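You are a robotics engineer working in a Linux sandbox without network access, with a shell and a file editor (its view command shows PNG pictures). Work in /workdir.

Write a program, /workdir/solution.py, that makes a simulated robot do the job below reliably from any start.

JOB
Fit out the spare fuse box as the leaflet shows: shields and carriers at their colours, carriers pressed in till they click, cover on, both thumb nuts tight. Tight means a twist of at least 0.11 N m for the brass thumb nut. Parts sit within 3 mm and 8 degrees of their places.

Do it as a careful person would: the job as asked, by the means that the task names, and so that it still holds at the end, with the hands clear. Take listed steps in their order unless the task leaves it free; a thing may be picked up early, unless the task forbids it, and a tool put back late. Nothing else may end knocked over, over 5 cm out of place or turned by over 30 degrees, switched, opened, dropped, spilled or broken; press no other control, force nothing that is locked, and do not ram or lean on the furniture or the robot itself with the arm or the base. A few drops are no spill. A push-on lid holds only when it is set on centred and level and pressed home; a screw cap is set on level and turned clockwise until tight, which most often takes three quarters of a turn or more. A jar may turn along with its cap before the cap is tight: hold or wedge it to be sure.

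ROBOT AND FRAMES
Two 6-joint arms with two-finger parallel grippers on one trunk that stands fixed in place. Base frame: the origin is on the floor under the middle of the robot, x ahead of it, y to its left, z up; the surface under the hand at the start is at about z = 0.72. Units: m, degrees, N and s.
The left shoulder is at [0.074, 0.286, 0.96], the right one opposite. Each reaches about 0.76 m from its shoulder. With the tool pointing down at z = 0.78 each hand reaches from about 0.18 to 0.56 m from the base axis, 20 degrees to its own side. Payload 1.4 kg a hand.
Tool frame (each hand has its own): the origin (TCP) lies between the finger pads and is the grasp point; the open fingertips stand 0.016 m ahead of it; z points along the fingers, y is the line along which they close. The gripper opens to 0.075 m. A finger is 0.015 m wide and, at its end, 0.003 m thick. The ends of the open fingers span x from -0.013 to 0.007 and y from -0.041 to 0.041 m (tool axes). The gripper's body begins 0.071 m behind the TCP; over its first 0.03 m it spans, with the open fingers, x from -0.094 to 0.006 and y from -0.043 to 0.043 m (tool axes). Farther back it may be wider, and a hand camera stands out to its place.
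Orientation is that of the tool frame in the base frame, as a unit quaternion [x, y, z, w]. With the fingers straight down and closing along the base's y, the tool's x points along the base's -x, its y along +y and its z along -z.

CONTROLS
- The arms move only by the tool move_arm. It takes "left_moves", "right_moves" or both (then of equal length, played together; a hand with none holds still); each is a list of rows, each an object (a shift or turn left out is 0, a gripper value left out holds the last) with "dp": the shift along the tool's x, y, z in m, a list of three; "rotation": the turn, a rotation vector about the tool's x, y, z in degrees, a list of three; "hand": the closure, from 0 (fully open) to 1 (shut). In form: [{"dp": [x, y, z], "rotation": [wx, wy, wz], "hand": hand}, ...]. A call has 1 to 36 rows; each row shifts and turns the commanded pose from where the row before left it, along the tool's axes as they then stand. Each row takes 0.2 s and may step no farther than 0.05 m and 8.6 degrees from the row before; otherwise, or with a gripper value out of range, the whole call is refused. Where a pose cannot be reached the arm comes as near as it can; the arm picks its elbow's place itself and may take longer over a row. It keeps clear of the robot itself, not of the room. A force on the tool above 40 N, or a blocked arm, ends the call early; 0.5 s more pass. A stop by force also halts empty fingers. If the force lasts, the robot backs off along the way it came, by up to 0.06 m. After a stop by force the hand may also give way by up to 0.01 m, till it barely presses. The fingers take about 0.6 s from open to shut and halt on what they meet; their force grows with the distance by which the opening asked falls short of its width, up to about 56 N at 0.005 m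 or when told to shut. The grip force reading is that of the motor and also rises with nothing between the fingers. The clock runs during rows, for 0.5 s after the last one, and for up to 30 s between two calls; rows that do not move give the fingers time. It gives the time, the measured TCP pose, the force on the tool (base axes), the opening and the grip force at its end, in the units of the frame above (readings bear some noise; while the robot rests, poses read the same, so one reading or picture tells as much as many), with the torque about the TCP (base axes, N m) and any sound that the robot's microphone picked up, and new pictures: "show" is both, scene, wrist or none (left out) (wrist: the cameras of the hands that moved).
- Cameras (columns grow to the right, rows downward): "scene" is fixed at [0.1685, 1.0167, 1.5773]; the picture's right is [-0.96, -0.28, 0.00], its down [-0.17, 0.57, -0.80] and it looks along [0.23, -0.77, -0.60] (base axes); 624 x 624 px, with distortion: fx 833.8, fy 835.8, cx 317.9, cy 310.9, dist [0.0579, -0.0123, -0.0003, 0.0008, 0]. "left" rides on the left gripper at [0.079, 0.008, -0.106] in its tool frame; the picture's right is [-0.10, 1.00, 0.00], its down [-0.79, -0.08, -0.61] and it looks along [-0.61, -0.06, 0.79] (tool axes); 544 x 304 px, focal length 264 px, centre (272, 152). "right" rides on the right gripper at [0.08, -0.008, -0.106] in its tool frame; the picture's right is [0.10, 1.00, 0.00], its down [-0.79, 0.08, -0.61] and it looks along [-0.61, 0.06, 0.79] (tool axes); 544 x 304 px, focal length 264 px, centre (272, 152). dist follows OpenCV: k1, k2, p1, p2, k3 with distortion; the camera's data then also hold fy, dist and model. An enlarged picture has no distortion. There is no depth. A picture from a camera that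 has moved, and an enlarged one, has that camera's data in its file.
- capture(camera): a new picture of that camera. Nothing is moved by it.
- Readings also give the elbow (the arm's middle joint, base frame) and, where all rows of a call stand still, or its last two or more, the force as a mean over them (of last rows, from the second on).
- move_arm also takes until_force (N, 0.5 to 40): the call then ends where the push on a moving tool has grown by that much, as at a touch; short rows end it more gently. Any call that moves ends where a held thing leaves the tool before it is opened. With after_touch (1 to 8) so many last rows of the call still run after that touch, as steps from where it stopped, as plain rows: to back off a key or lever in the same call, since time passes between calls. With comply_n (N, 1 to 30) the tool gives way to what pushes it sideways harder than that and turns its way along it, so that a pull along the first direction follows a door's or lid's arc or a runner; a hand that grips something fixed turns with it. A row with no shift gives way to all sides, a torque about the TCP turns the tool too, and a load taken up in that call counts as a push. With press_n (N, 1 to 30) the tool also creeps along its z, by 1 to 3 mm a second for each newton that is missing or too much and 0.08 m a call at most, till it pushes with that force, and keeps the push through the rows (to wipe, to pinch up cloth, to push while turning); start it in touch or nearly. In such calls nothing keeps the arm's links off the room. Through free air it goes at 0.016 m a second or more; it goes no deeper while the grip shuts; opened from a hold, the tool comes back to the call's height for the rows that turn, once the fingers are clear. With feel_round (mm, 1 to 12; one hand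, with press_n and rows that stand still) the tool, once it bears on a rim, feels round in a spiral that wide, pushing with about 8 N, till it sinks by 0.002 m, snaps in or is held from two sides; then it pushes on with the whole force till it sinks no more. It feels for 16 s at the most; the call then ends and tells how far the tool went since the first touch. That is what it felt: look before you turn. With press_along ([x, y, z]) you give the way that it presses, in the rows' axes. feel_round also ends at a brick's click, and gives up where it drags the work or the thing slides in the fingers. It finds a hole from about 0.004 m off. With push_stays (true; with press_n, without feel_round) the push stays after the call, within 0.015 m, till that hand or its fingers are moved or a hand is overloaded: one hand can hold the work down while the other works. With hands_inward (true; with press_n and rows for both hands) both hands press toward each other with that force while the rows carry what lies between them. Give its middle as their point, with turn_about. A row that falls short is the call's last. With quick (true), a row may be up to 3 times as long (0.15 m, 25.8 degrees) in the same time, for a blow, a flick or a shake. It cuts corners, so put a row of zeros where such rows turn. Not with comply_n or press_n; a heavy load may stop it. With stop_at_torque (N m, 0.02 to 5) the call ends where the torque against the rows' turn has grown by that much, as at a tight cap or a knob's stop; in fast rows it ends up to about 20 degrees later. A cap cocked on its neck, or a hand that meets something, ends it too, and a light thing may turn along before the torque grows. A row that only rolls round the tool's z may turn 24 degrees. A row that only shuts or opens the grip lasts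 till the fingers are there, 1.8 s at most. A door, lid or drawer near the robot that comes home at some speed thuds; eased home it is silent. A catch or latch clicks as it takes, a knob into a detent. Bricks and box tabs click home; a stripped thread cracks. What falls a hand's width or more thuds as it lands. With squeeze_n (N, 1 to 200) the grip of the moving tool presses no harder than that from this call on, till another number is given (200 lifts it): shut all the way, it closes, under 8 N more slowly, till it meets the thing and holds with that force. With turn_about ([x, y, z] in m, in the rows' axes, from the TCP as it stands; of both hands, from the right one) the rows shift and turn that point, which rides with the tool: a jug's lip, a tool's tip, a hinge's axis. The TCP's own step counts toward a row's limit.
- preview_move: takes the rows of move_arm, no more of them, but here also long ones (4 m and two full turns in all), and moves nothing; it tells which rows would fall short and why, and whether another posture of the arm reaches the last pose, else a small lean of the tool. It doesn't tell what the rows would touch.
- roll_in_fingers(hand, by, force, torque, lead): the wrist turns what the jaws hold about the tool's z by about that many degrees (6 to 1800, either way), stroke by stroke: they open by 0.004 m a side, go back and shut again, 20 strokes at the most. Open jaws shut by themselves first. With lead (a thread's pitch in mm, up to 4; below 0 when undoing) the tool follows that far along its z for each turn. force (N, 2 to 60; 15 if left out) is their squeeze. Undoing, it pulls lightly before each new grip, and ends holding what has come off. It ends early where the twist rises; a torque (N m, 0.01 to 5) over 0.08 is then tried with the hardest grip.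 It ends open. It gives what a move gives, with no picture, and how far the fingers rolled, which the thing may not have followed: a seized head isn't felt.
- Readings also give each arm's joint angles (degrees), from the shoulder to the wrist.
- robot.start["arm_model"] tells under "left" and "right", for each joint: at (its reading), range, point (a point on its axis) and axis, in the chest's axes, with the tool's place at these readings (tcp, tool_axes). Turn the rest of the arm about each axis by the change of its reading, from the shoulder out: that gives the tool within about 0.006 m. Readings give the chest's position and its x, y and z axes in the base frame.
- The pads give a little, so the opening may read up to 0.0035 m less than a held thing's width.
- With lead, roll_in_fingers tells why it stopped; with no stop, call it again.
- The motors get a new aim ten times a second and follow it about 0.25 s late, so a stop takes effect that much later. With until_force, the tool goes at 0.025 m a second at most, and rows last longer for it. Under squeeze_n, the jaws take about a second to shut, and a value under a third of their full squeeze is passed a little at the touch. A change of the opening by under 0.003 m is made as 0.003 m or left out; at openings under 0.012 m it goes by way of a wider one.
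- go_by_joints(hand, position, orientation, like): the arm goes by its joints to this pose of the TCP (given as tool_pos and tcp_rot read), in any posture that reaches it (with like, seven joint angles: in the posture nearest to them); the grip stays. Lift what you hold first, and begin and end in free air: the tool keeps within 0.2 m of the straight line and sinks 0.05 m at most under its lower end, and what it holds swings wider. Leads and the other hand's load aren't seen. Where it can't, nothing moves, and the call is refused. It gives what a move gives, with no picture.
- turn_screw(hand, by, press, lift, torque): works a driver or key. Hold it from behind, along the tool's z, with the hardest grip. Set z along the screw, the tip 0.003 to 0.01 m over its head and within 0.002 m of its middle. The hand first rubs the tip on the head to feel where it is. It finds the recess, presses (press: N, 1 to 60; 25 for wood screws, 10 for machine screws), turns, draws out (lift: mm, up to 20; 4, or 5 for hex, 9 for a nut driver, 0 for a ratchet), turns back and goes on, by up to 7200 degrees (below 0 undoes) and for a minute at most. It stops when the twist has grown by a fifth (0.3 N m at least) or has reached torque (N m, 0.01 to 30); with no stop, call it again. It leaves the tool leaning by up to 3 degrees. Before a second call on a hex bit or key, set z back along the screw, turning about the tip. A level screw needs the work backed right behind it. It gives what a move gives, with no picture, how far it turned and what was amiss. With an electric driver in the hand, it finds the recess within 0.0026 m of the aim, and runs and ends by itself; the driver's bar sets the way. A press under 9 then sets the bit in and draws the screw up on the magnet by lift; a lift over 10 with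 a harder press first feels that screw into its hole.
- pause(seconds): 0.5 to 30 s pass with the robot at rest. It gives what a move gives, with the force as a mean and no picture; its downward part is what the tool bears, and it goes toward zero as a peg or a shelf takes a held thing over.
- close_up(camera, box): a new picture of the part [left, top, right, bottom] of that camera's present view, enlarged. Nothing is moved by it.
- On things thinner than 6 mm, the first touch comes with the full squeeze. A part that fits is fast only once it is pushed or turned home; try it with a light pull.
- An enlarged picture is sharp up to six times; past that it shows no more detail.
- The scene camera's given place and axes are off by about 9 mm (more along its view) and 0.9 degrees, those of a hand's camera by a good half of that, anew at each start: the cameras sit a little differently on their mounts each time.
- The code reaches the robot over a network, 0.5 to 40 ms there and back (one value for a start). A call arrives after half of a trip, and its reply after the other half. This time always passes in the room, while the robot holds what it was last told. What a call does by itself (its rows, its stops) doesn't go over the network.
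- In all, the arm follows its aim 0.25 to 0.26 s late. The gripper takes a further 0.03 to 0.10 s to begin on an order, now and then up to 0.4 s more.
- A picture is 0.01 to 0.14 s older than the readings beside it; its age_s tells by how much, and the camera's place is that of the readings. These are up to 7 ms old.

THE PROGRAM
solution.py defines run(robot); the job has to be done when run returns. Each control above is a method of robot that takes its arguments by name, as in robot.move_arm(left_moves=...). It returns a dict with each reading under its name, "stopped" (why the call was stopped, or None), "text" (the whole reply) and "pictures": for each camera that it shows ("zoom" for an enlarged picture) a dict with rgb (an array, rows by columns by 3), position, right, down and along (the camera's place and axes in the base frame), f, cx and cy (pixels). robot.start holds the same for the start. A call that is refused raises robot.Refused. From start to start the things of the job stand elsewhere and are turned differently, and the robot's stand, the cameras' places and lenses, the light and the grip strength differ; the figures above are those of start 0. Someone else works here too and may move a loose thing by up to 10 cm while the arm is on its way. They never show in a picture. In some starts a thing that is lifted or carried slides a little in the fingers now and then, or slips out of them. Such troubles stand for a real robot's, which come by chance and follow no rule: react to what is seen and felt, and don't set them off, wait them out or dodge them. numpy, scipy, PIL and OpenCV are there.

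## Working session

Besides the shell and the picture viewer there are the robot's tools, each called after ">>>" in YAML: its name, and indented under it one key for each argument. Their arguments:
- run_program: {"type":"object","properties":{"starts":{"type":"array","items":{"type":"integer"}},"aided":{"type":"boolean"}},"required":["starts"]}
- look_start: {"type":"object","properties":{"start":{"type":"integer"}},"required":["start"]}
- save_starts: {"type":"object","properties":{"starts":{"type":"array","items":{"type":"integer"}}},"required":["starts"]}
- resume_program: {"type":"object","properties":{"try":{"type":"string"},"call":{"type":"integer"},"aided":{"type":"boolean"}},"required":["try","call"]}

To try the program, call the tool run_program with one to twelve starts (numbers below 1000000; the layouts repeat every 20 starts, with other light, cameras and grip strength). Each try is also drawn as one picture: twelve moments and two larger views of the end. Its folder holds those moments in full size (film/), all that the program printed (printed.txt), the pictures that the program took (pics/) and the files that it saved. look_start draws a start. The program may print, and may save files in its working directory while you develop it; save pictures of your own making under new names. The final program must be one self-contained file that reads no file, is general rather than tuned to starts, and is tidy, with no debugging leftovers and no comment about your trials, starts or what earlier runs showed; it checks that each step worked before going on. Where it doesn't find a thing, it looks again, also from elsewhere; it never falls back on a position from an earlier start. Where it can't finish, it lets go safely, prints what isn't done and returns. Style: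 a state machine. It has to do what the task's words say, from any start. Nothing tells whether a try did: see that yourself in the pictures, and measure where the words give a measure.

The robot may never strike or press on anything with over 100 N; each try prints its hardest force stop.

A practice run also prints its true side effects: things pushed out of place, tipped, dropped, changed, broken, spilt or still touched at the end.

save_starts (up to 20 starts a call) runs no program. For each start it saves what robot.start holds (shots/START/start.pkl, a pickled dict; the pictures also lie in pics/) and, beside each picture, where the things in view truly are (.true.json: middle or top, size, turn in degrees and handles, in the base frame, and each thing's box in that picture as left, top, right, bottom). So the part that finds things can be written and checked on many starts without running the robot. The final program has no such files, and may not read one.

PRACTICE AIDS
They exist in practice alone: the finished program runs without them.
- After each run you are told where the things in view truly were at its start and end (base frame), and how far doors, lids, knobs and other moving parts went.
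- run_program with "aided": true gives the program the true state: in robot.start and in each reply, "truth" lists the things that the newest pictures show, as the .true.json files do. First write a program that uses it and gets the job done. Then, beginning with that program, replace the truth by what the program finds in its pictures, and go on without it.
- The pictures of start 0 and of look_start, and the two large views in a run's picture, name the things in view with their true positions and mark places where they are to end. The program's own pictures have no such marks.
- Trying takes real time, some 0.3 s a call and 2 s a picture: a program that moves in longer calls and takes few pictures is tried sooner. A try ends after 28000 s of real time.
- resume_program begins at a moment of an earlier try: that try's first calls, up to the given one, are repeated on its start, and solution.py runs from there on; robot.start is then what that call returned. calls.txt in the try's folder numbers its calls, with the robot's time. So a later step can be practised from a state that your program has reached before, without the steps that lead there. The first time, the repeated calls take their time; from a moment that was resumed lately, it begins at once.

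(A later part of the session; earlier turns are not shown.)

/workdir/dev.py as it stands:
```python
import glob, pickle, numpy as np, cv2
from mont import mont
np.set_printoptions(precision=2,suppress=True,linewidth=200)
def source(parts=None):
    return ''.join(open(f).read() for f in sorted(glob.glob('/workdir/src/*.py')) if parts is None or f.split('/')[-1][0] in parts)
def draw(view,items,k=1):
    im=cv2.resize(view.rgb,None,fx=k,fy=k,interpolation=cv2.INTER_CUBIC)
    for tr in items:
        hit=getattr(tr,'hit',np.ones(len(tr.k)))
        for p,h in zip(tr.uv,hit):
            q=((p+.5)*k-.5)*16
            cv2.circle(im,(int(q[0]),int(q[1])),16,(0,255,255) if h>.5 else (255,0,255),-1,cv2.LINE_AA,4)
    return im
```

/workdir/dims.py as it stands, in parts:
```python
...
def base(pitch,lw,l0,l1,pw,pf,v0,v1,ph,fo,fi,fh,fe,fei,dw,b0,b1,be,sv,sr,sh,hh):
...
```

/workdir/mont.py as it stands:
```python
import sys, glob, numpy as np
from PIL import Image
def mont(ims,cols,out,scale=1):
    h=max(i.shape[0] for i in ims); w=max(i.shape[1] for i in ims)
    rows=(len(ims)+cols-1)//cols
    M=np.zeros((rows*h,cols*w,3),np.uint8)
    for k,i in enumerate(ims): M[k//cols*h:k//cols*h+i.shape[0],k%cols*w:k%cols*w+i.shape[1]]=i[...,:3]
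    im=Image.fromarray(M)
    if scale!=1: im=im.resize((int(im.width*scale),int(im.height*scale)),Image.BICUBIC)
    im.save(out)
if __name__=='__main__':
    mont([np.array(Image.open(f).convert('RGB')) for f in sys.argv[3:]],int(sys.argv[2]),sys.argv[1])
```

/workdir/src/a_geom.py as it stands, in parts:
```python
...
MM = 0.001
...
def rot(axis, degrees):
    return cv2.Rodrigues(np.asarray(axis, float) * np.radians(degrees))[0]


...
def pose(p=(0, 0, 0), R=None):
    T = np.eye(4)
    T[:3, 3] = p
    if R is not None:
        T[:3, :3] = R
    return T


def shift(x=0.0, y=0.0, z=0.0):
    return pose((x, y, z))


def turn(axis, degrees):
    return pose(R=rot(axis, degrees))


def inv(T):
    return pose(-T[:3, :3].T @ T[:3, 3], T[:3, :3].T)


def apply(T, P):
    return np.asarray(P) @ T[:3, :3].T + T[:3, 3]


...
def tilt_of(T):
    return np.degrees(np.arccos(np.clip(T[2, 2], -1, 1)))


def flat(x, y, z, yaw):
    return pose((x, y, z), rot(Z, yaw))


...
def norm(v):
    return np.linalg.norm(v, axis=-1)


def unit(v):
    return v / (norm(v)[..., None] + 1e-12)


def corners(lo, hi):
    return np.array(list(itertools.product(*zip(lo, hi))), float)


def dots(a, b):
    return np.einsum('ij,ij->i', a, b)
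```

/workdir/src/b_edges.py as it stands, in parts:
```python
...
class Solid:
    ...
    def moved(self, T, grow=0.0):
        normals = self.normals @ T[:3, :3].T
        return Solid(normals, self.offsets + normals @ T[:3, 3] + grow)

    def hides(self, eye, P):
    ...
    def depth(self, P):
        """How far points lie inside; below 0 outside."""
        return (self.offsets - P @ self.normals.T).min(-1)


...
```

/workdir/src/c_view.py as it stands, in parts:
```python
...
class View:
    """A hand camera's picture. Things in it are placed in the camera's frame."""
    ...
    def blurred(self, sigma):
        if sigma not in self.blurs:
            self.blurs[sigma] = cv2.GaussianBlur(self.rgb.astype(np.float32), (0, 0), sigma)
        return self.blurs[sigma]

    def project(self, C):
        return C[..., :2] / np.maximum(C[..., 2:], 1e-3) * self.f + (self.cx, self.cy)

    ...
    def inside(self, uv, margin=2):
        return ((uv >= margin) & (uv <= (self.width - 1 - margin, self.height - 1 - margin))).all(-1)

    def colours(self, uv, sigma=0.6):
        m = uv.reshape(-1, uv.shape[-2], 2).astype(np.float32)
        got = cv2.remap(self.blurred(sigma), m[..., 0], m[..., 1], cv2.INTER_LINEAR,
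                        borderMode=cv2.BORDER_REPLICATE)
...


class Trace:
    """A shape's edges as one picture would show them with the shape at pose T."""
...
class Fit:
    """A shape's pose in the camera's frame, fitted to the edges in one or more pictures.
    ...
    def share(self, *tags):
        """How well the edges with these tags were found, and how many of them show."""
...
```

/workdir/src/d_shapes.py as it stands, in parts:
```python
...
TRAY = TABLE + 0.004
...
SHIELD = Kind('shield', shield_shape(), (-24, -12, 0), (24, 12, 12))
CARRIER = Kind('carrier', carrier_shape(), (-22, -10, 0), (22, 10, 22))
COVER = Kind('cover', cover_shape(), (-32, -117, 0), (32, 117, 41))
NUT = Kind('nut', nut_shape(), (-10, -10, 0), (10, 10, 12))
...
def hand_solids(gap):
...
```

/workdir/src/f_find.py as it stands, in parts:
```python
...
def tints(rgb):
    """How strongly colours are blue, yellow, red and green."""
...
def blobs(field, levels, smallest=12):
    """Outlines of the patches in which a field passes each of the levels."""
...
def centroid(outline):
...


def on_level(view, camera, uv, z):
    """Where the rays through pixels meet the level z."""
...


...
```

```bash
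cd /workdir && cat >> src/f_find.py <<'E'


class Part:
    """A loose part: its sort, colour and pose, and how well it was seen."""

    def __init__(self, kind, colour, T, score=0.0):
        self.kind, self.colour, self.T, self.score = kind, colour, T, score

    def __str__(self):
        return f'{self.colour} {self.kind.name}'

    @property
    def middle(self):
        return apply(self.T, (self.kind.lo + self.kind.hi) / 2)

    @property
    def lying(self):
        return tilt_of(self.T) > 45

    def solid(self, grow=0.0):
        return self.kind.solid.moved(self.T, grow)


ON_SIDE = turn(X, 90)
RESTS = (   # a sort, its pose on a floor at z = 0, and the box in mm that shows as one patch
    (SHIELD, np.eye(4), (-24, -12, 0), (24, 12, 12)),
    (SHIELD, shift(z=0.012) @ ON_SIDE, (-24, -12, 0), (24, 12, 12)),
    (CARRIER, shift(z=0.019), (-22, -10, 14), (22, 10, 22)),
    (CARRIER, shift(z=0.019), (-22, -10, 0), (22, 10, 22)),
    (CARRIER, shift(z=0.010) @ ON_SIDE, (-22, -10, 14), (22, 10, 22)),
    (CARRIER, shift(z=0.010) @ ON_SIDE, (-22, -10, 0), (22, 10, 22)),
    (COVER, np.eye(4), (-32, -117, 40), (32, 117, 41)),
    (NUT, np.eye(4), (-8.5, -8.5, 0), (8.5, 8.5, 12)))
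ON_FLOOR = np.r_[8 * MM, 8 * MM, 3 * MM, np.radians([1, 1, 10])]


def colour_of(view, kind, T, hiders=()):
    """The colour of a part at T in the camera's frame; None if too little of it shows."""
    if kind not in (SHIELD, CARRIER):
        return 'cream' if kind is COVER else 'brass'
    top, half = kind.hi[2], kind.hi[1]
    spots = [(x, y * (half - 0.004), top, *Z) for x in np.arange(-3, 4) * 0.005 for y in (-1, 1)]
    spots += [(x, y * half, top - 0.004, *(y * Y)) for x in np.arange(-3, 4) * 0.005 for y in (-1, 1)]
    spots = np.array(spots)
    C = apply(T, spots[:, :3])
    free = view.inside(view.project(C)) & (dots(spots[:, 3:] @ T[:3, :3].T, unit(C)) < -0.25)
    for solid in hiders:
        free &= ~solid.hides(np.zeros(3), C)
    if free.sum() < 4:
        return None
    rgb = view.colours(view.project(C[free]))
    tint = {name: np.percentile(values, 70) for name, values in tints(rgb).items()}
    best = max(tint, key=tint.get)
    if tint[best] > 0.22:
        return best
    return 'white' if np.percentile(rgb.min(1), 70) > 125 else None


def convincing(kind, fit):
    """Whether both a part's outline and its smaller marks were found."""
    body, count = fit.share('body')
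    return count >= 25 and body > 0.45 and fit.share('mark', 'seam', 'blade')[0] > 0.3


def patch_guesses(view, camera, outline, rest, floor):
    """Poses in which a resting part would show as this patch, each with its overlap."""
    kind, stance, lo, hi = rest
    box = apply(stance, corners(lo, hi) * MM)
    middle, area, back = box.mean(0), cv2.contourArea(outline), inv(camera)
    spot = on_level(view, camera, centroid(outline), floor + middle[2])
    if not (0.2 < spot[0] < 0.8 and abs(spot[1]) < 0.75):
        return []
    guesses = []
    for yaw in [0] if kind is NUT else range(0, 180, 3 if kind is COVER else 9):
        T = pose(spot, rot(Z, yaw)) @ pose(-middle)
        shown = cv2.convexHull(view.project(apply(back @ T, box)).astype(np.float32))[:, 0]
        size = cv2.contourArea(shown)
        if not 0.3 < area / size < 2.2:
            return []
        common = cv2.intersectConvexConvex(shown, outline)[0]
        guesses.append((common / (size + area - common), yaw))
    overlap, yaw = max(guesses)
    ways = (0, 180) if kind is CARRIER and tilt_of(stance) > 45 else (0,)
    slides = (0, -0.02, 0.02, -0.04, 0.04) if kind is COVER else (0,)
    return [(overlap, pose(spot, rot(Z, yaw + way)) @ shift(y=slide) @ pose(-middle) @ stance)
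            for way in ways for slide in slides]


def find_parts(view, camera, hiders, floor=TRAY - 0.001):
    """All loose parts that a picture shows resting on about that level."""
    rgb = view.blurred(0.7)
    fields = [(field, (0.2, 0.35), (SHIELD, CARRIER)) for field in tints(rgb).values()]
    fields.append((rgb.min(-1), range(120, 245, 20), (SHIELD, CARRIER, COVER, NUT)))
    fields.append(((rgb[..., 1] - rgb[..., 2]) / (rgb.max(-1) + 15), (0.15, 0.3, 0.42), (NUT,)))
    guesses = []
    for field, levels, kinds in fields:
        for outline in blobs(field, levels, 60):
            for rest in RESTS:
                if rest[0] in kinds:
                    guesses += [(overlap, rest[0], T) for overlap, T in
                                patch_guesses(view, camera, outline, rest, floor) if overlap > 0.5]
    tried, found = [], []
    for _, kind, T in sorted(guesses, key=lambda g: -g[0]):
        if any(k is kind and norm((T - U)[:3, 3]) < 0.004 and abs(T[:3, 0] @ U[:3, 0]) > 0.97
               and T[:3, 2] @ U[:3, 2] > 0.9 for k, U in tried):
            continue
        tried.append((kind, T))
        fit = Fit([view], kind.shape, inv(camera) @ T, resting_doubt(kind, T), hiders, reach=3.5,
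                  search=10 if kind is COVER else 5)
        if convincing(kind, fit):
            colour = colour_of(view, kind, fit.T, hiders)
            if colour:
                found.append(Part(kind, colour, camera @ fit.T, fit.score))
    parts = []
    for part in sorted(found, key=lambda p: -p.score - (p.kind is not NUT)):
        if all(other.solid(0.004).depth(part.middle) < 0 for other in parts):
            parts.append(part)
    return parts


def resting_doubt(kind, T):
    """How a resting part may differ from a guess: along the floor much, off it little."""
    up = np.abs(T[2, :3]) > 0.7
    return np.r_[np.where(up, 3 * MM, 10 * MM), np.radians(np.where(up & (kind is not NUT), 10, 1))]
E
sed -i '/^ON_FLOOR/d' src/f_find.py
cat > t_find.py <<'E'
from dev import *
import time,sys
exec(source('abcdef'))
def truth_parts(tr,base):
    b=[t for t in tr if 'base' in t['name']][0]; B=flat(*b['centre'][:2],.74,b['yaw']+90)@shift(0,.0245); A=base@inv(B)
    return [(t['name'].split()[0],t['name'].split()[-1],apply(A,t['centre']),t) for t in tr if t['name'].split()[-1] in('shield','carrier','cover','nut')]
ims=[]
for d in sorted(glob.glob(sys.argv[1])):
    L=[l for l in pickle.load(open(d+'/log.pkl','rb')) if l.get('tag')]
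    allt={}
    for l in L:
        for t in l['truth']: allt[(t['name'],tuple(t['centre']))]=t
    TP=truth_parts(list(allt.values()),L[0]['base']); hits=[[] for _ in TP]; t0=time.time()
    for i,l in enumerate(L):
        v=View(l['pic']); H=[s.moved(inv(l['mount']),.5*MM) for s in hand_solids(l['gap'])]
        for p in find_parts(v,l['camera'],H):
            k=int(np.argmin([norm((t[2]-p.middle)[:2]) for t in TP])); t=TP[k]; e=(p.middle-t[2])*1000
            if t[1]!=p.kind.name or (t[0]!=p.colour and t[1]!='cover') or norm(e[:2])>14 or p.lying!=(t[3]['tilt']>45):
                print('  FALSE',i,p,p.lying,p.middle,round(p.score,2),t[:2],e); ims.append(draw(v,[Trace(v,p.kind.shape,inv(l['camera'])@p.T)]))
            else: hits[k].append(round(p.score,2))
    print(d[9:],f'{(time.time()-t0)/len(L):.1f}s',' '.join(f'{t[0][0]}{t[1][:2]}:{len(h)}/{min(h,default=0)}' for t,h in zip(TP,hits)))
if ims: mont(ims[:9],3,'v/a.png')
E
python3 t_find.py 'runs/012*'
```

```text
  FALSE 0 green carrier False [0.43 0.3  0.74] 0.69 ('green', 'shield') [-8.48  2.8  14.76]
  FALSE 0 white carrier True [0.67 0.63 0.73] 0.68 ('white', 'shield') [206.1  259.48  -0.27]
  FALSE 0 white carrier True [0.47 0.05 0.73] 0.67 ('yellow', 'shield') [   6.95 -179.92    2.24]
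  FALSE 0 yellow carrier False [0.45 0.24 0.75] 0.66 ('yellow', 'shield') [-17.25   8.87  19.69]
  FALSE 0 white carrier False [0.63 0.59 0.76] 0.65 ('white', 'shield') [168.44 221.91  25.02]
  FALSE 0 white carrier True [0.72 0.66 0.73] 0.65 ('white', 'shield') [254.9  282.66   0.76]
  FALSE 0 blue carrier False [0.37 0.24 0.75] 0.65 ('blue', 'shield') [-7.39  9.25 18.22]
  FALSE 0 cream cover False [0.76 0.2  0.74] 0.62 ('fuse', 'cover') [ 203.87 -104.27   -9.55]
  FALSE 0 white carrier False [0.67 0.62 0.75] 0.59 ('white', 'shield') [209.71 252.29  21.62]
  FALSE 0 red carrier True [0.38 0.37 0.73] 0.57 ('red', 'shield') [5.84 1.69 2.77]
  FALSE 0 red carrier False [0.37 0.37 0.75] 0.56 ('red', 'shield') [-3.71 -3.29 20.96]
  FALSE 0 white carrier True [ 0.6  -0.08  0.73] 0.55 ('brass', 'nut') [ 32.05 171.02   1.04]
  FALSE 0 white carrier False [0.46 0.09 0.75] 0.54 ('yellow', 'shield') [  -9.52 -145.49   24.31]
  FALSE 0 white carrier False [0.5  0.04 0.75] 0.49 ('yellow', 'shield') [  28.14 -192.37   24.04]
  FALSE 0 white carrier True [0.52 0.   0.73] 0.45 ('yellow', 'shield') [  48.23 -229.24    0.08]
  FALSE 0 brass nut False [0.48 0.08 0.73] 0.45 ('yellow', 'shield') [   7.84 -147.97   -1.17]
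  FALSE 1 white carrier True [0.72 0.61 0.74] 0.7 ('fuse', 'cover') [160.35 305.06 -13.57]
  FALSE 1 white carrier False [0.7  0.58 0.75] 0.58 ('fuse', 'cover') [142.64 278.11  -0.72]
  FALSE 1 white carrier False [0.67 0.58 0.75] 0.56 ('fuse', 'cover') [115.   271.85  -0.79]
  FALSE 1 white carrier True [ 0.64 -0.04  0.73] 0.5 ('brass', 'nut') [ 76.09 205.79   1.87]
  FALSE 1 white carrier True [0.75 0.2  0.73] 0.49 ('fuse', 'cover') [ 188.54 -108.89  -15.78]
  FALSE 1 white carrier False [0.71 0.21 0.75] 0.47 ('fuse', 'cover') [151.56 -97.48   4.07]
  FALSE 1 brass nut False [0.49 0.09 0.73] 0.55 ('yellow', 'shield') [  17.35 -137.46    0.89]
  FALSE 2 green carrier False [0.44 0.29 0.75] 0.65 ('green', 'shield') [-5.33 -4.16 17.23]
  FALSE 2 cream cover False [ 0.79 -0.19  0.75] 0.62 ('brass', 'nut') [221.68  61.26  15.27]
  FALSE 2 yellow carrier False [0.45 0.23 0.76] 0.62 ('yellow', 'shield') [-14.06   0.88  27.13]
  FALSE 2 yellow carrier True [0.46 0.24 0.74] 0.59 ('yellow', 'shield') [-4.96  2.83 10.54]
  FALSE 2 white carrier False [ 0.51 -0.02  0.75] 0.5 ('red', 'carrier') [ 31.69 227.06   9.97]
  FALSE 2 white carrier True [ 0.52 -0.05  0.73] 0.48 ('brass', 'nut') [-40.27 202.34  -0.72]
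  FALSE 2 white carrier True [ 0.63 -0.18  0.73] 0.43 ('brass', 'nut') [68.05 69.7   2.04]
  FALSE 2 white carrier True [0.76 0.19 0.73] 0.39 ('fuse', 'cover') [ 199.4  -112.96  -15.3 ]
  FALSE 2 brass nut False [0.43 0.09 0.73] 0.56 ('blue', 'shield') [  44.02 -139.94   -0.76]
  FALSE 2 brass nut False [0.5  0.1  0.73] 0.55 ('yellow', 'shield') [  28.88 -137.17   -1.09]
  FALSE 2 brass nut False [0.43 0.02 0.73] 0.53 ('blue', 'shield') [  48.34 -206.89   -2.5 ]
  FALSE 2 brass nut False [ 0.6  -0.1   0.73] 0.48 ('brass', 'nut') [ 35.96 145.71   0.85]
  FALSE 3 white carrier True [ 0.72 -0.06  0.73] 0.72 ('brass', 'nut') [153.98 186.33   3.14]
  FALSE 3 white carrier False [0.68 0.7  0.75] 0.68 ('white', 'shield') [220.78 329.61  20.65]
  FALSE 3 white shield False [0.74 0.74 0.72] 0.67 ('white', 'shield') [273.14 367.67  -7.26]
  FALSE 3 green carrier False [0.43 0.31 0.75] 0.65 ('green', 'shield') [-7.2  15.01 18.31]
  FALSE 3 white carrier False [0.45 0.38 0.76] 0.61 ('white', 'shield') [-13.73   6.98  29.74]
  FALSE 3 white carrier True [0.72 0.72 0.73] 0.59 ('white', 'shield') [255.35 350.64   1.05]
  FALSE 3 white carrier True [0.54 0.63 0.73] 0.59 ('white', 'shield') [ 79.75 256.8    3.86]
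  FALSE 3 white carrier True [0.56 0.66 0.73] 0.58 ('white', 'shield') [100.3  284.43   4.52]
  FALSE 3 white carrier True [0.46 0.38 0.74] 0.55 ('white', 'shield') [-5.69  5.16 10.17]
  FALSE 3 white carrier True [0.51 0.12 0.73] 0.54 ('yellow', 'shield') [  41.7  -115.34    2.87]
  FALSE 3 yellow carrier False [0.45 0.26 0.76] 0.53 ('green', 'shield') [ 10.85 -33.81  31.25]
  FALSE 3 white carrier True [0.56 0.61 0.73] 0.53 ('white', 'shield') [101.27 236.52   2.89]
  FALSE 3 white carrier False [ 0.68 -0.01  0.75] 0.52 ('brass', 'nut') [110.73 242.66  24.5 ]
  FALSE 3 white shield False [0.46 0.6  0.73] 0.52 ('white', 'shield') [ -4.11 224.66  -2.71]
  FALSE 3 white carrier False [0.46 0.57 0.75] 0.5 ('white', 'shield') [ -5.28 202.18  24.83]
  FALSE 3 yellow carrier True [0.46 0.25 0.74] 0.49 ('yellow', 'shield') [-6.04 13.21  6.86]
  FALSE 3 white carrier False [0.55 0.63 0.75] 0.49 ('white', 'shield') [ 86.03 255.92  20.36]
  FALSE 3 white carrier False [0.53 0.61 0.75] 0.49 ('white', 'shield') [ 66.11 233.21  24.17]
  FALSE 3 white carrier False [0.5  0.15 0.75] 0.46 ('yellow', 'shield') [ 35.45 -87.36  24.08]
  FALSE 3 white carrier False [0.55 0.58 0.75] 0.44 ('white', 'shield') [ 85.6  209.3   21.51]
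  FALSE 3 cream cover False [0.7  0.06 0.74] 0.44 ('fuse', 'cover') [ 138.39 -244.21   -8.79]
  FALSE 3 brass nut False [0.58 0.31 0.73] 0.53 ('fuse', 'cover') [ 26.19   6.87 -20.58]
  FALSE 4 white carrier True [ 0.49 -0.4   0.73] 0.68 ('white', 'carrier') [ 12.65  -9.78 -16.21]
  FALSE 4 white carrier True [0.71 0.14 0.73] 0.65 ('fuse', 'cover') [ 155.89 -166.88  -17.87]
  FALSE 4 green carrier True [ 0.39 -0.39  0.73] 0.64 ('green', 'carrier') [  1.5  -6.4 -12.9]
  FALSE 4 white carrier True [ 0.51 -0.61  0.73] 0.62 ('white', 'carrier') [  34.25 -218.19  -11.91]
  FALSE 4 white carrier True [ 0.72 -0.69  0.73] 0.6 ('brass', 'nut') [ 161.22 -330.72    4.47]
  FALSE 4 white carrier False [0.68 0.1  0.75] 0.58 ('fuse', 'cover') [ 122.51 -208.08    2.48]
  FALSE 4 white carrier False [0.75 0.16 0.75] 0.57 ('fuse', 'cover') [ 189.47 -149.32    2.28]
  FALSE 4 white carrier False [ 0.67 -0.66  0.75] 0.54 ('brass', 'nut') [ 111.25 -298.15   24.44]
  FALSE 4 white carrier True [ 0.59 -0.63  0.73] 0.53 ('white', 'carrier') [ 117.58 -243.26  -10.51]
  FALSE 4 white carrier False [ 0.56 -0.59  0.76] 0.47 ('white', 'carrier') [  81.52 -203.99   11.41]
  FALSE 4 cream cover False [0.69 0.07 0.74] 0.42 ('fuse', 'cover') [ 134.26 -236.04   -5.73]
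  FALSE 4 white carrier True [ 0.52 -0.12  0.73] 0.41 ('brass', 'nut') [-40.3  126.74  -1.24]
  FALSE 5 white carrier False [ 0.75 -0.65  0.75] 0.6 ('brass', 'nut') [ 193.52 -290.92   21.55]
  FALSE 5 white carrier True [ 0.78 -0.68  0.73] 0.59 ('brass', 'nut') [ 219.14 -318.99    2.97]
  FALSE 5 white carrier True [ 0.66 -0.62  0.73] 0.55 ('brass', 'nut') [ 103.26 -264.18    2.91]
  FALSE 5 white carrier False [ 0.75 -0.63  0.75] 0.5 ('brass', 'nut') [ 192.91 -269.88   24.14]
  FALSE 5 white carrier True [ 0.49 -0.4   0.73] 0.47 ('white', 'carrier') [ 15.58 -12.16 -13.86]
  FALSE 5 red carrier True [ 0.48 -0.23  0.73] 0.46 ('red', 'carrier') [  7.74  13.01 -14.82]
  FALSE 5 brass nut False [ 0.76 -0.62  0.73] 0.51 ('brass', 'nut') [ 202.83 -267.28    0.42]
  FALSE 6 red carrier True [ 0.47 -0.25  0.74] 0.72 ('red', 'carrier') [-0.05 -3.73 -9.86]
  FALSE 6 cream cover False [ 0.77 -0.17  0.74] 0.56 ('brass', 'nut') [209.73  78.69  12.43]
  FALSE 6 white carrier True [ 0.48 -0.12  0.73] 0.5 ('red', 'carrier') [ 10.64 124.8  -15.71]
  FALSE 6 white carrier False [ 0.46 -0.33  0.75] 0.48 ('white', 'carrier') [-9.99 55.28  9.25]
  FALSE 6 white carrier False [ 0.48 -0.13  0.75] 0.48 ('red', 'carrier') [  5.38 114.95   1.92]
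  FALSE 6 white carrier True [ 0.48 -0.41  0.73] 0.43 ('white', 'carrier') [  7.72 -26.97 -14.72]
  FALSE 6 white carrier True [ 0.47 -0.34  0.74] 0.41 ('white', 'carrier') [-3.94 51.6  -7.89]
  FALSE 6 brass nut False [ 0.43 -0.03  0.73] 0.58 ('red', 'carrier') [-40.66 216.3  -18.74]
  FALSE 6 brass nut False [ 0.44 -0.07  0.73] 0.56 ('red', 'carrier') [-38.17 179.58 -18.47]
  FALSE 7 white carrier False [ 0.6  -0.64  0.75] 0.59 ('white', 'carrier') [ 121.46 -251.91    7.97]
  FALSE 7 white carrier False [ 0.74 -0.74  0.75] 0.58 ('brass', 'nut') [ 177.4  -383.99   24.21]
  FALSE 7 white carrier True [ 0.65 -0.71  0.73] 0.56 ('brass', 'nut') [  86.19 -352.06    3.57]
  FALSE 7 white carrier True [ 0.62 -0.67  0.73] 0.55 ('white', 'carrier') [ 145.9  -280.66  -11.02]
  FALSE 7 white carrier False [ 0.62 -0.68  0.76] 0.53 ('white', 'carrier') [ 148.86 -296.13   10.83]
  FALSE 7 red carrier True [ 0.47 -0.23  0.73] 0.5 ('red', 'carrier') [  0.97  18.94 -16.57]
start10 0.8s gsh:3/0.83 rsh:0/0 ysh:3/0.84 bsh:1/0.85 wsh:3/0.73 wsh:1/0.86 fco:1/0.81 gca:1/0.84 rca:3/0.77 yca:1/0.82 bca:4/0.46 wca:1/0.83 wca:3/0.74 bnu:4/0.81 bnu:4/0.83
  FALSE 0 blue carrier False [0.4  0.37 0.75] 0.71 ('blue', 'shield') [-9.25  6.87 15.15]
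  FALSE 0 yellow carrier False [0.47 0.37 0.75] 0.67 ('yellow', 'shield') [-18.69   8.12  16.36]
  FALSE 0 white carrier True [0.48 0.17 0.74] 0.67 ('yellow', 'shield') [  -8.45 -189.52    5.31]
  FALSE 0 white carrier False [0.44 0.22 0.76] 0.65 ('yellow', 'shield') [ -50.06 -140.6    27.2 ]
  FALSE 0 white carrier True [0.45 0.2  0.73] 0.64 ('yellow', 'shield') [ -46.62 -161.67    3.91]
  FALSE 0 red carrier False [0.4  0.5  0.75] 0.63 ('red', 'shield') [-11.14  -4.72  21.05]
  FALSE 0 white carrier True [0.48 0.19 0.74] 0.61 ('yellow', 'shield') [ -10.47 -167.15    5.22]
  FALSE 0 green carrier False [0.47 0.43 0.76] 0.59 ('green', 'shield') [-27.36   3.25  27.23]
  FALSE 0 white carrier False [0.47 0.23 0.76] 0.55 ('yellow', 'shield') [ -26.12 -130.93   29.47]
  FALSE 0 white carrier False [0.68 0.03 0.76] 0.52 ('brass', 'nut') [125.42 164.25  26.67]
  FALSE 0 white carrier True [0.52 0.11 0.73] 0.52 ('red', 'carrier') [ 53.02 215.95 -11.02]
  FALSE 0 white carrier False [0.55 0.7  0.75] 0.51 ('white', 'shield') [ 45.62 200.8   22.67]
  FALSE 0 white carrier False [0.51 0.15 0.75] 0.51 ('yellow', 'shield') [  14.81 -213.6    17.91]
  FALSE 0 white carrier False [0.47 0.19 0.75] 0.49 ('yellow', 'shield') [ -22.34 -164.01   23.86]
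  FALSE 0 white carrier False [ 0.77 -0.06  0.75] 0.48 ('brass', 'nut') [216.58  81.39  24.23]
  FALSE 0 white carrier True [0.57 0.73 0.73] 0.48 ('white', 'shield') [ 72.93 226.97  -1.78]
  FALSE 0 white carrier False [0.49 0.17 0.76] 0.47 ('yellow', 'shield') [  -4.07 -190.73   26.58]
  FALSE 0 white carrier True [ 0.71 -0.01  0.74] 0.47 ('brass', 'nut') [155.32 130.22   6.58]
  FALSE 0 cream cover False [0.55 0.15 0.74] 0.44 ('yellow', 'shield') [  54.89 -211.4    13.83]
  FALSE 0 white carrier False [0.48 0.5  0.75] 0.43 ('white', 'shield') [-25.21  -0.67  24.79]
  FALSE 1 white carrier True [0.71 0.73 0.74] 0.7 ('white', 'shield') [208.01 229.7    6.55]
  FALSE 1 yellow carrier False [0.49 0.37 0.75] 0.67 ('yellow', 'shield') [-7.31  6.24 17.56]
  FALSE 1 white carrier False [0.68 0.7  0.76] 0.64 ('white', 'shield') [181.22 201.68  28.59]
  FALSE 1 green carrier True [0.5  0.43 0.74] 0.56 ('green', 'shield') [ 4.04 -0.79  8.64]
  FALSE 1 white carrier True [0.65 0.72 0.73] 0.55 ('white', 'shield') [145.66 216.7    3.84]
  FALSE 1 white carrier True [0.5  0.5  0.73] 0.52 ('white', 'shield') [ 3.2  -1.67  2.02]
  FALSE 2 green carrier False [0.48 0.42 0.75] 0.65 ('green', 'shield') [-12.49  -4.91  18.91]
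  FALSE 2 white carrier True [0.53 0.09 0.73] 0.59 ('red', 'carrier') [ 59.86 189.94 -11.49]
  FALSE 2 white carrier False [0.49 0.49 0.74] 0.58 ('white', 'shield') [-7.78 -6.26 11.04]
  FALSE 2 white carrier False [0.51 0.12 0.76] 0.54 ('red', 'carrier') [ 40.78 219.96  10.5 ]
  FALSE 2 cream cover False [0.78 0.23 0.74] 0.49 ('fuse', 'cover') [ 186.75 -191.11   -8.36]
  FALSE 2 white carrier True [0.59 0.26 0.73] 0.45 ('yellow', 'shield') [ 93.12 -94.27   3.78]
  FALSE 2 white carrier False [0.49 0.49 0.76] 0.45 ('white', 'shield') [-14.33 -12.4   28.  ]
  FALSE 2 white carrier False [0.42 0.19 0.75] 0.43 ('blue', 'shield') [   8.92 -172.92   23.24]
  FALSE 2 brass nut False [0.44 0.23 0.73] 0.64 ('yellow', 'shield') [ -49.97 -131.89   -3.57]
  FALSE 2 brass nut False [0.44 0.16 0.73] 0.61 ('yellow', 'shield') [ -53.77 -194.97   -1.14]
  FALSE 2 brass nut False [0.44 0.12 0.73] 0.58 ('red', 'carrier') [-31.66 227.2  -18.04]
  FALSE 2 brass nut False [0.51 0.23 0.73] 0.57 ('yellow', 'shield') [  19.34 -130.63   -0.88]
  FALSE 2 brass nut False [ 0.73 -0.11  0.73] 0.56 ('brass', 'nut') [176.17  24.42   0.97]
  FALSE 3 green carrier False [0.48 0.44 0.75] 0.69 ('green', 'shield') [-13.29   8.69  16.2 ]
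  FALSE 3 white carrier False [0.48 0.5  0.76] 0.62 ('white', 'shield') [-18.07   5.08  26.12]
  FALSE 3 white carrier True [0.53 0.24 0.74] 0.59 ('yellow', 'shield') [  41.09 -121.59    5.25]
  FALSE 3 yellow carrier False [0.48 0.38 0.75] 0.57 ('yellow', 'shield') [-16.29  23.48  23.63]
  FALSE 3 white carrier False [0.58 0.74 0.75] 0.53 ('white', 'shield') [ 78.22 241.86  20.67]
  FALSE 3 white carrier True [0.61 0.73 0.74] 0.51 ('white', 'shield') [110.95 233.68   5.12]
  FALSE 3 yellow carrier True [0.49 0.37 0.74] 0.51 ('yellow', 'shield') [-7.47  9.74  6.99]
  FALSE 3 white carrier False [0.52 0.28 0.76] 0.48 ('yellow', 'shield') [ 27.47 -82.28  26.69]
  FALSE 3 white carrier False [0.6  0.71 0.75] 0.46 ('white', 'shield') [ 96.72 213.62  21.49]
  FALSE 3 cream cover False [0.48 0.68 0.74] 0.46 ('white', 'shield') [-20.74 180.76  14.26]
  FALSE 3 brass nut False [0.42 0.44 0.73] 0.52 ('white', 'shield') [12.11  2.66 -0.42]
  FALSE 3 brass nut False [0.62 0.42 0.73] 0.52 ('fuse', 'cover') [ 31.48  -0.81 -20.7 ]
  FALSE 4 white carrier True [ 0.77 -0.6   0.73] 0.75 ('brass', 'nut') [ 219.4  -381.43    2.97]
  FALSE 4 white carrier True [ 0.38 -0.17  0.73] 0.72 ('white', 'carrier') [  2.96  -2.27 -11.52]
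  FALSE 4 white shield False [ 0.48 -0.25  0.73] 0.7 ('white', 'carrier') [ 14.43  -8.95 -18.76]
  FALSE 4 white carrier True [ 0.55 -0.49  0.73] 0.65 ('white', 'carrier') [  93.33 -243.24  -10.32]
  FALSE 4 cream cover False [ 0.74 -0.11  0.74] 0.64 ('brass', 'nut') [181.73  26.5   11.7 ]
  FALSE 4 white carrier False [ 0.72 -0.54  0.76] 0.64 ('brass', 'nut') [ 170.18 -324.64   25.5 ]
  FALSE 4 blue carrier True [ 0.5  -0.19  0.73] 0.58 ('blue', 'carrier') [  9.67  -2.37 -11.79]
  FALSE 4 white carrier True [0.76 0.29 0.73] 0.55 ('fuse', 'cover') [ 169.8  -136.78  -16.56]
  FALSE 4 white carrier False [ 0.67 -0.52  0.75] 0.54 ('brass', 'nut') [ 119.29 -303.77   24.06]
  FALSE 4 red shield False [ 0.47 -0.1   0.73] 0.54 ('red', 'carrier') [ -0.6    3.39 -16.79]
  FALSE 4 white carrier True [ 0.7  -0.57  0.73] 0.51 ('brass', 'nut') [ 154.87 -349.43    2.87]
  FALSE 4 white carrier True [0.5  0.01 0.74] 0.49 ('red', 'carrier') [ 31.54 108.66  -8.59]
  FALSE 4 cream cover False [ 0.73 -0.5   0.74] 0.47 ('brass', 'nut') [ 177.84 -281.23   13.38]
  FALSE 4 white carrier False [0.71 0.23 0.75] 0.47 ('fuse', 'cover') [ 122.81 -192.76    2.75]
  FALSE 4 white carrier True [0.45 0.01 0.73] 0.46 ('red', 'carrier') [-22.46 108.64 -12.06]
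< truncated lines 159-482 >
...0.08 0.73] 0.58 ('yellow', 'shield') [  59.57 -127.08   -3.67]
  FALSE 2 brass nut False [0.39 0.01 0.73] 0.51 ('yellow', 'shield') [ -11.16 -198.02   -4.41]
  FALSE 3 white carrier False [0.67 0.67 0.75] 0.68 ('white', 'shield') [260.67 322.46  17.63]
  FALSE 3 green carrier False [0.39 0.3  0.75] 0.65 ('green', 'shield') [-7.79 15.99 16.71]
  FALSE 3 white carrier False [0.52 0.61 0.75] 0.62 ('white', 'shield') [107.37 257.61  24.94]
  FALSE 3 white carrier False [0.4  0.36 0.76] 0.62 ('white', 'shield') [-15.16  10.63  30.34]
  FALSE 3 white carrier True [0.53 0.62 0.74] 0.59 ('white', 'shield') [120.53 275.72  10.08]
  FALSE 3 white carrier True [0.4  0.36 0.74] 0.59 ('white', 'shield') [-8.91  8.06 12.16]
  FALSE 3 white carrier True [0.42 0.58 0.73] 0.59 ('white', 'shield') [  6.66 231.42   1.25]
  FALSE 3 white carrier True [0.4  0.58 0.73] 0.58 ('white', 'shield') [ -9.11 228.44   3.13]
  FALSE 3 yellow carrier True [0.4  0.23 0.74] 0.56 ('yellow', 'shield') [-8.07 16.84  7.09]
  FALSE 3 white carrier False [0.41 0.57 0.75] 0.55 ('white', 'shield') [ -1.87 219.76  23.05]
  FALSE 3 white shield False [0.55 0.64 0.73] 0.54 ('white', 'shield') [135.48 294.07  -3.72]
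  FALSE 3 white shield False [0.55 0.59 0.73] 0.53 ('white', 'shield') [138.32 242.14  -1.63]
  FALSE 3 white carrier True [0.48 0.11 0.73] 0.52 ('yellow', 'shield') [ 71.57 -99.63   2.17]
  FALSE 3 white carrier False [0.53 0.57 0.75] 0.5 ('white', 'shield') [113.91 217.87  20.9 ]
  FALSE 3 brass nut False [0.64 0.12 0.73] 0.52 ('fuse', 'cover') [ 139.63 -150.81  -20.11]
  FALSE 4 blue carrier True [ 0.45 -0.34  0.73] 0.7 ('blue', 'carrier') [-12.51  -7.59  -2.8 ]
  FALSE 4 white carrier True [ 0.41 -0.4   0.74] 0.7 ('white', 'carrier') [ 2.02 -4.87 -9.68]
  FALSE 4 white carrier True [ 0.33 -0.32  0.74] 0.67 ('white', 'carrier') [-1.07 -0.86 -7.98]
  FALSE 4 yellow shield False [ 0.34 -0.23  0.72] 0.67 ('yellow', 'carrier') [  2.95  16.43 -29.83]
  FALSE 4 white carrier True [ 0.41 -0.34  0.75] 0.62 ('white', 'carrier') [-2.2  46.62  2.15]
  FALSE 4 yellow carrier True [ 0.33 -0.24  0.73] 0.61 ('yellow', 'carrier') [  1.39   9.55 -18.13]
  FALSE 4 cream cover False [ 0.58 -0.36  0.74] 0.59 ('brass', 'nut') [76.58  4.83 12.42]
  FALSE 4 white carrier True [ 0.41 -0.14  0.74] 0.59 ('red', 'carrier') [ -6.27 110.36  -7.53]
  FALSE 4 red carrier True [ 0.43 -0.23  0.73] 0.56 ('red', 'carrier') [  6.58  19.67 -10.14]
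  FALSE 4 white carrier True [ 0.41 -0.34  0.73] 0.55 ('white', 'carrier') [  0.63  50.88 -12.71]
  FALSE 4 white carrier True [ 0.36 -0.4   0.72] 0.52 ('green', 'carrier') [ 38.23 -12.44 -20.48]
  FALSE 4 cream cover False [0.63 0.06 0.74] 0.51 ('fuse', 'cover') [ 122.08 -216.95   -8.56]
  FALSE 4 white carrier False [ 0.44 -0.15  0.75] 0.49 ('red', 'carrier') [24.68 99.74  6.99]
  FALSE 5 cream cover False [0.79 0.02 0.75] 0.69 ('fuse', 'cover') [ 283.45 -256.47   -3.36]
  FALSE 5 blue carrier False [ 0.45 -0.34  0.75] 0.59 ('blue', 'carrier') [-15.82  -5.85  20.65]
  FALSE 5 cream cover False [0.67 0.02 0.74] 0.54 ('fuse', 'cover') [ 171.8  -258.28  -12.28]
  FALSE 5 white carrier True [ 0.45 -0.14  0.74] 0.52 ('red', 'carrier') [ 35.11 108.06  -1.89]
  FALSE 5 white carrier False [ 0.45 -0.16  0.75] 0.47 ('red', 'carrier') [33.89 91.45  2.47]
  FALSE 6 white shield False [ 0.41 -0.41  0.74] 0.62 ('white', 'carrier') [  2.89 -13.98  -9.42]
  FALSE 6 cream cover False [ 0.7  -0.16  0.74] 0.59 ('brass', 'nut') [182.56 133.57  14.09]
  FALSE 6 blue carrier False [ 0.45 -0.33  0.75] 0.57 ('blue', 'carrier') [-18.57   2.16  17.51]
  FALSE 6 white carrier True [ 0.43 -0.13  0.73] 0.56 ('red', 'carrier') [ 14.91 121.6  -18.67]
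  FALSE 6 white carrier True [ 0.41 -0.32  0.73] 0.54 ('blue', 'carrier') [-51.45  10.13  -0.52]
  FALSE 6 white carrier False [0.63 0.12 0.75] 0.54 ('fuse', 'cover') [ 123.77 -158.32    4.59]
  FALSE 6 white carrier True [ 0.42 -0.15  0.74] 0.53 ('red', 'carrier') [ 0.51 99.91 -7.26]
  FALSE 6 white carrier False [ 0.41 -0.31  0.76] 0.52 ('blue', 'carrier') [-58.71  20.58  24.3 ]
  FALSE 6 white carrier True [0.65 0.15 0.73] 0.48 ('fuse', 'cover') [ 145.75 -120.07  -15.61]
  FALSE 6 white carrier False [0.8  0.22 0.75] 0.43 ('fuse', 'cover') [295.25 -52.51   2.45]
  FALSE 6 white carrier True [0.71 0.15 0.74] 0.39 ('fuse', 'cover') [ 206.86 -124.55  -14.16]
  FALSE 6 brass nut False [ 0.39 -0.07  0.73] 0.57 ('red', 'carrier') [-26.77 180.97 -18.51]
  FALSE 6 brass nut False [ 0.39 -0.04  0.72] 0.56 ('red', 'carrier') [-26.15 215.69 -20.31]
  FALSE 6 brass nut False [ 0.68 -0.58  0.73] 0.5 ('brass', 'nut') [ 184.58 -217.99   -0.92]
  FALSE 7 blue carrier True [ 0.45 -0.34  0.73] 0.74 ('blue', 'carrier') [-13.84  -8.89  -1.65]
  FALSE 7 white carrier True [ 0.65 -0.02  0.73] 0.63 ('brass', 'nut') [141.27 281.35   4.32]
  FALSE 7 blue carrier False [ 0.44 -0.36  0.75] 0.57 ('white', 'carrier') [24.5  30.46  5.01]
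  FALSE 7 white carrier True [ 0.41 -0.33  0.73] 0.57 ('blue', 'carrier') [-56.4    4.45  -0.53]
  FALSE 7 white carrier False [ 0.63 -0.05  0.75] 0.55 ('brass', 'nut') [114.57 244.81  22.48]
  FALSE 7 red carrier True [ 0.42 -0.23  0.73] 0.54 ('red', 'carrier') [  0.42  16.31 -11.36]
  FALSE 7 white carrier True [ 0.46 -0.15  0.73] 0.51 ('red', 'carrier') [ 45.58  97.57 -10.96]
  FALSE 7 white carrier False [ 0.4  -0.34  0.76] 0.5 ('white', 'carrier') [-9.63 48.45 15.09]
  FALSE 7 white carrier False [ 0.54 -0.47  0.75] 0.42 ('brass', 'nut') [  40.56 -104.6    17.62]
start4 0.9s gsh:2/0.83 rsh:0/0 ysh:3/0.84 bsh:0/0 wsh:3/0.76 wsh:0/0 fco:2/0.7 gca:0/0 rca:3/0.8 yca:1/0.85 bca:2/0.79 wca:1/0.77 wca:3/0.79 bnu:4/0.84 bnu:4/0.8
  FALSE 0 blue carrier False [0.43 0.33 0.75] 0.68 ('blue', 'shield') [-11.09   6.18  15.62]
  FALSE 0 white carrier True [0.51 0.18 0.73] 0.66 ('yellow', 'shield') [ -13.9  -153.27    3.86]
  FALSE 0 yellow carrier False [0.51 0.34 0.75] 0.63 ('yellow', 'shield') [-16.83   5.83  17.43]
  FALSE 0 red carrier False [0.4  0.45 0.76] 0.62 ('red', 'shield') [-14.98  -6.7   26.92]
  FALSE 0 white carrier False [0.69 0.68 0.75] 0.62 ('fuse', 'cover') [ 84.5  261.33   1.93]
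  FALSE 0 white shield False [0.74 0.71 0.73] 0.62 ('fuse', 'cover') [137.76 299.75 -22.32]
  FALSE 0 cream cover False [0.78 0.27 0.74] 0.57 ('fuse', 'cover') [ 173.18 -143.94   -7.69]
  FALSE 0 white carrier True [ 0.74 -0.07  0.73] 0.56 ('brass', 'nut') [120.42  97.85  -0.14]
  FALSE 0 white carrier False [0.41 0.39 0.76] 0.56 ('white', 'shield') [-15.8    1.83  32.85]
  FALSE 0 green carrier False [0.52 0.4  0.75] 0.54 ('green', 'shield') [-20.32   1.34  19.57]
  FALSE 0 white carrier True [0.54 0.12 0.73] 0.54 ('yellow', 'shield') [  22.39 -213.06    3.33]
  FALSE 0 white carrier True [0.64 0.01 0.74] 0.51 ('brass', 'nut') [ 20.96 181.13   5.34]
  FALSE 0 white carrier False [ 0.71 -0.03  0.75] 0.5 ('brass', 'nut') [ 93.62 140.22  21.91]
  FALSE 0 white carrier False [0.49 0.2  0.75] 0.49 ('blue', 'shield') [  56.57 -116.64   23.22]
  FALSE 0 white carrier False [0.52 0.15 0.75] 0.49 ('yellow', 'shield') [  -1.44 -182.     21.58]
  FALSE 0 white carrier True [0.57 0.07 0.73] 0.49 ('red', 'carrier') [ 33.42 212.88 -11.47]
  FALSE 0 white carrier True [0.48 0.2  0.74] 0.49 ('blue', 'shield') [  40.21 -123.19    6.96]
  FALSE 0 white carrier False [0.62 0.04 0.76] 0.46 ('red', 'carrier') [ 86.07 188.39  10.22]
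  FALSE 0 white carrier False [0.55 0.1  0.75] 0.45 ('yellow', 'shield') [  32.47 -233.23   20.31]
  FALSE 0 white carrier True [0.59 0.05 0.73] 0.42 ('red', 'carrier') [ 52.36 197.73 -13.67]
  FALSE 0 white carrier False [0.49 0.46 0.75] 0.41 ('white', 'shield') [-18.18  -9.64  22.04]
  FALSE 0 brass nut False [0.57 0.7  0.73] 0.59 ('white', 'shield') [ 69.68 224.45  -2.01]
  FALSE 0 brass nut False [0.52 0.15 0.73] 0.56 ('yellow', 'shield') [  -2.56 -180.33   -0.21]
  FALSE 0 brass nut False [ 0.69 -0.    0.73] 0.55 ('brass', 'nut') [ 74.11 171.4    1.28]
  FALSE 0 brass nut False [0.54 0.68 0.73] 0.47 ('white', 'shield') [ 33.11 205.06   0.5 ]
  FALSE 1 green carrier False [0.52 0.4  0.75] 0.69 ('green', 'shield') [-14.64   2.74  15.64]
  FALSE 1 yellow carrier False [0.51 0.34 0.75] 0.63 ('yellow', 'shield') [-14.38   6.37  16.9 ]
  FALSE 1 white carrier True [0.5  0.48 0.73] 0.6 ('white', 'shield') [ 0.7  11.98  4.03]
  FALSE 1 white carrier True [0.56 0.18 0.73] 0.54 ('yellow', 'shield') [  32.65 -154.91    4.68]
  FALSE 1 white carrier True [0.66 0.07 0.74] 0.52 ('brass', 'nut') [ 37.72 242.37   6.96]
  FALSE 1 white carrier True [0.77 0.27 0.73] 0.48 ('fuse', 'cover') [ 164.07 -147.44  -15.3 ]
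  FALSE 1 white carrier False [0.73 0.28 0.75] 0.46 ('fuse', 'cover') [ 128.53 -132.51    4.8 ]
  FALSE 1 white carrier False [0.64 0.1  0.75] 0.39 ('yellow', 'shield') [ 115.08 -229.55   23.94]
  FALSE 1 white carrier True [ 0.77 -0.02  0.73] 0.37 ('brass', 'nut') [146.93 152.38   4.22]
  FALSE 1 brass nut False [0.6  0.16 0.73] 0.43 ('yellow', 'shield') [  80.01 -177.     -0.8 ]
  FALSE 2 white carrier False [0.52 0.11 0.75] 0.59 ('yellow', 'shield') [   1.42 -225.65   20.43]
  FALSE 2 white carrier False [ 0.74 -0.08  0.76] 0.58 ('brass', 'nut') [117.84  90.64  25.27]
  FALSE 2 white carrier True [ 0.77 -0.12  0.73] 0.56 ('brass', 'nut') [149.13  53.13   4.66]
  FALSE 2 green carrier True [0.53 0.39 0.74] 0.55 ('green', 'shield') [-12.77  -2.49  10.41]
  FALSE 2 white carrier False [0.49 0.46 0.74] 0.49 ('white', 'shield') [-13.31  -8.52  14.47]
  FALSE 2 blue carrier True [0.45 0.32 0.73] 0.49 ('blue', 'shield') [8.11 3.15 2.11]
  FALSE 2 brass nut False [0.47 0.19 0.73] 0.61 ('blue', 'shield') [  34.81 -128.96   -3.08]
  FALSE 2 brass nut False [0.46 0.13 0.73] 0.49 ('blue', 'shield') [  20.07 -192.36   -2.46]
  FALSE 3 white carrier True [0.73 0.74 0.73] 0.74 ('fuse', 'cover') [127.74 330.45 -16.03]
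  FALSE 3 green carrier False [0.52 0.4  0.74] 0.64 ('green', 'shield') [-14.98   7.15  11.54]
  FALSE 3 white carrier False [0.7  0.73 0.76] 0.62 ('white', 'shield') [196.36 254.48  25.38]
  FALSE 3 cream cover False [0.81 0.03 0.74] 0.62 ('brass', 'nut') [188.92 206.59  14.1 ]
  FALSE 3 white carrier False [0.47 0.67 0.75] 0.6 ('white', 'shield') [-33.73 198.45  21.15]
  FALSE 3 white carrier True [0.49 0.69 0.73] 0.58 ('white', 'shield') [-17.33 220.34   2.69]
  FALSE 3 white carrier False [0.48 0.48 0.75] 0.57 ('white', 'shield') [-21.46   5.37  24.74]
  FALSE 3 white carrier True [0.43 0.39 0.73] 0.56 ('white', 'shield') [ 4.   -4.    2.96]
  FALSE 3 white carrier True [0.58 0.72 0.73] 0.53 ('white', 'shield') [ 78.96 244.47   3.59]
  FALSE 3 white carrier False [0.56 0.71 0.76] 0.52 ('white', 'shield') [ 58.34 234.64  25.46]
  FALSE 3 yellow carrier False [0.5  0.35 0.76] 0.52 ('yellow', 'shield') [-20.56  20.39  29.01]
  FALSE 3 white carrier True [0.55 0.2  0.73] 0.51 ('yellow', 'shield') [  28.89 -131.97    4.35]
  FALSE 3 white shield False [0.6  0.72 0.73] 0.47 ('white', 'shield') [ 94.86 249.34  -2.46]
  FALSE 3 blue carrier True [0.44 0.33 0.74] 0.44 ('blue', 'shield') [ 3.21 10.08  5.32]
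  FALSE 4 white carrier True [ 0.56 -0.31  0.73] 0.66 ('white', 'carrier') [ 25.51 -21.38 -15.04]
  FALSE 4 blue carrier True [ 0.54 -0.22  0.74] 0.65 ('blue', 'carrier') [ 1.39 -1.86 -6.39]
  FALSE 4 green carrier True [ 0.46 -0.29  0.73] 0.6 ('green', 'carrier') [  5.05  -7.65 -11.05]
  FALSE 4 cream cover False [ 0.66 -0.24  0.74] 0.59 ('brass', 'nut') [37.37 10.04 14.04]
  FALSE 4 white carrier True [ 0.41 -0.3   0.74] 0.59 ('green', 'carrier') [-37.59 -12.86  -9.3 ]
  FALSE 4 white carrier True [ 0.55 -0.29  0.73] 0.59 ('white', 'carrier') [ 13.28  -5.84 -10.93]
  FALSE 4 white carrier True [ 0.44 -0.03  0.74] 0.56 ('yellow', 'carrier') [ -4.61 116.55  -5.55]
  FALSE 4 white carrier False [ 0.43 -0.04  0.76] 0.54 ('yellow', 'carrier') [-13.56 101.62  14.71]
  FALSE 4 cream cover False [ 0.72 -0.56  0.75] 0.54 ('brass', 'nut') [  94.55 -310.75   15.55]
  FALSE 4 white carrier True [ 0.45 -0.25  0.73] 0.52 ('green', 'carrier') [ -2.04  33.74 -14.45]
  FALSE 4 white carrier True [ 0.54 -0.25  0.73] 0.52 ('blue', 'carrier') [  3.44 -31.04 -18.99]
  FALSE 4 white carrier False [ 0.41 -0.29  0.75] 0.44 ('green', 'carrier') [-43.82  -7.86   7.42]
  FALSE 4 white carrier True [ 0.43 -0.03  0.74] 0.42 ('yellow', 'carrier') [-22.34 118.57  -3.73]
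  FALSE 4 cream cover False [0.74 0.2  0.74] 0.4 ('fuse', 'cover') [ 134.53 -216.82   -8.9 ]
  FALSE 4 brass nut False [ 0.54 -0.18  0.73] 0.48 ('blue', 'carrier') [  1.81  34.07 -14.6 ]
  FALSE 5 blue carrier True [ 0.53 -0.22  0.74] 0.68 ('blue', 'carrier') [-1.11 -4.29 -8.66]
  FALSE 5 white carrier True [ 0.54 -0.29  0.74] 0.63 ('white', 'carrier') [ 4.53 -8.58 -7.06]
  FALSE 5 red carrier True [ 0.54 -0.14  0.73] 0.56 ('red', 'carrier') [  4.77   6.39 -16.94]
  FALSE 6 blue carrier True [ 0.54 -0.22  0.74] 0.71 ('blue', 'carrier') [ 4.43 -7.29 -7.94]
  FALSE 6 yellow carrier True [ 0.45 -0.15  0.74] 0.67 ('yellow', 'carrier') [ 2.47 -3.78 -9.43]
  FALSE 6 white carrier True [ 0.47 -0.04  0.74] 0.53 ('yellow', 'carrier') [ 23.07 110.44  -7.24]
  FALSE 6 white carrier True [ 0.55 -0.3   0.74] 0.52 ('white', 'carrier') [ 11.13 -12.97  -8.1 ]
  FALSE 6 white carrier True [ 0.61 -0.06  0.73] 0.45 ('brass', 'nut') [-12.07 110.85   0.06]
  FALSE 6 white carrier True [ 0.46 -0.24  0.73] 0.44 ('white', 'carrier') [ 13.32 -19.78 -11.53]
  FALSE 6 white carrier True [ 0.65 -0.06  0.73] 0.42 ('brass', 'nut') [ 25.02 111.77   2.98]
  FALSE 6 white carrier True [0.63 0.09 0.74] 0.41 ('red', 'carrier') [ 95.33 230.67  -9.93]
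  FALSE 6 white carrier False [0.61 0.07 0.76] 0.39 ('red', 'carrier') [ 76.44 212.49  12.64]
  FALSE 6 brass nut False [0.43 0.04 0.73] 0.58 ('yellow', 'carrier') [-13.81 187.38 -15.89]
  FALSE 6 brass nut False [ 0.44 -0.02  0.73] 0.57 ('yellow', 'carrier') [ -5.13 123.69 -15.12]
  FALSE 6 brass nut False [0.44 0.07 0.73] 0.56 ('yellow', 'carrier') [ -8.64 218.38 -15.32]
  FALSE 7 green carrier True [ 0.45 -0.29  0.73] 0.72 ('green', 'carrier') [  0.95   0.24 -16.91]
  FALSE 7 white carrier True [ 0.54 -0.29  0.74] 0.64 ('white', 'carrier') [-0.42 -1.78 -6.91]
  FALSE 7 red shield False [ 0.54 -0.12  0.72] 0.63 ('red', 'carrier') [  8.8   20.93 -22.25]
  FALSE 7 yellow shield False [ 0.45 -0.12  0.72] 0.61 ('yellow', 'carrier') [  0.17  25.97 -29.1 ]
  FALSE 7 yellow carrier True [ 0.45 -0.13  0.73] 0.61 ('yellow', 'carrier') [ -1.47  13.9  -16.93]
  FALSE 7 white carrier True [ 0.45 -0.22  0.74] 0.57 ('white', 'carrier') [-2.99  0.55 -5.79]
  FALSE 7 blue carrier True [ 0.54 -0.21  0.73] 0.55 ('blue', 'carrier') [  2.06   7.14 -15.49]
  FALSE 7 red carrier True [ 0.54 -0.13  0.74] 0.48 ('red', 'carrier') [ 1.71 12.53 -3.01]
  FALSE 7 white carrier False [ 0.76 -0.66  0.76] 0.45 ('brass', 'nut') [ 133.23 -406.36   25.86]
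start7 1.0s gsh:4/0.84 rsh:1/0.83 ysh:4/0.82 bsh:1/0.84 wsh:3/0.74 wsh:1/0.8 fco:3/0.79 gca:2/0.84 rca:3/0.74 yca:3/0.81 bca:4/0.71 wca:3/0.81 wca:4/0.69 bnu:3/0.81 bnu:3/0.82
```

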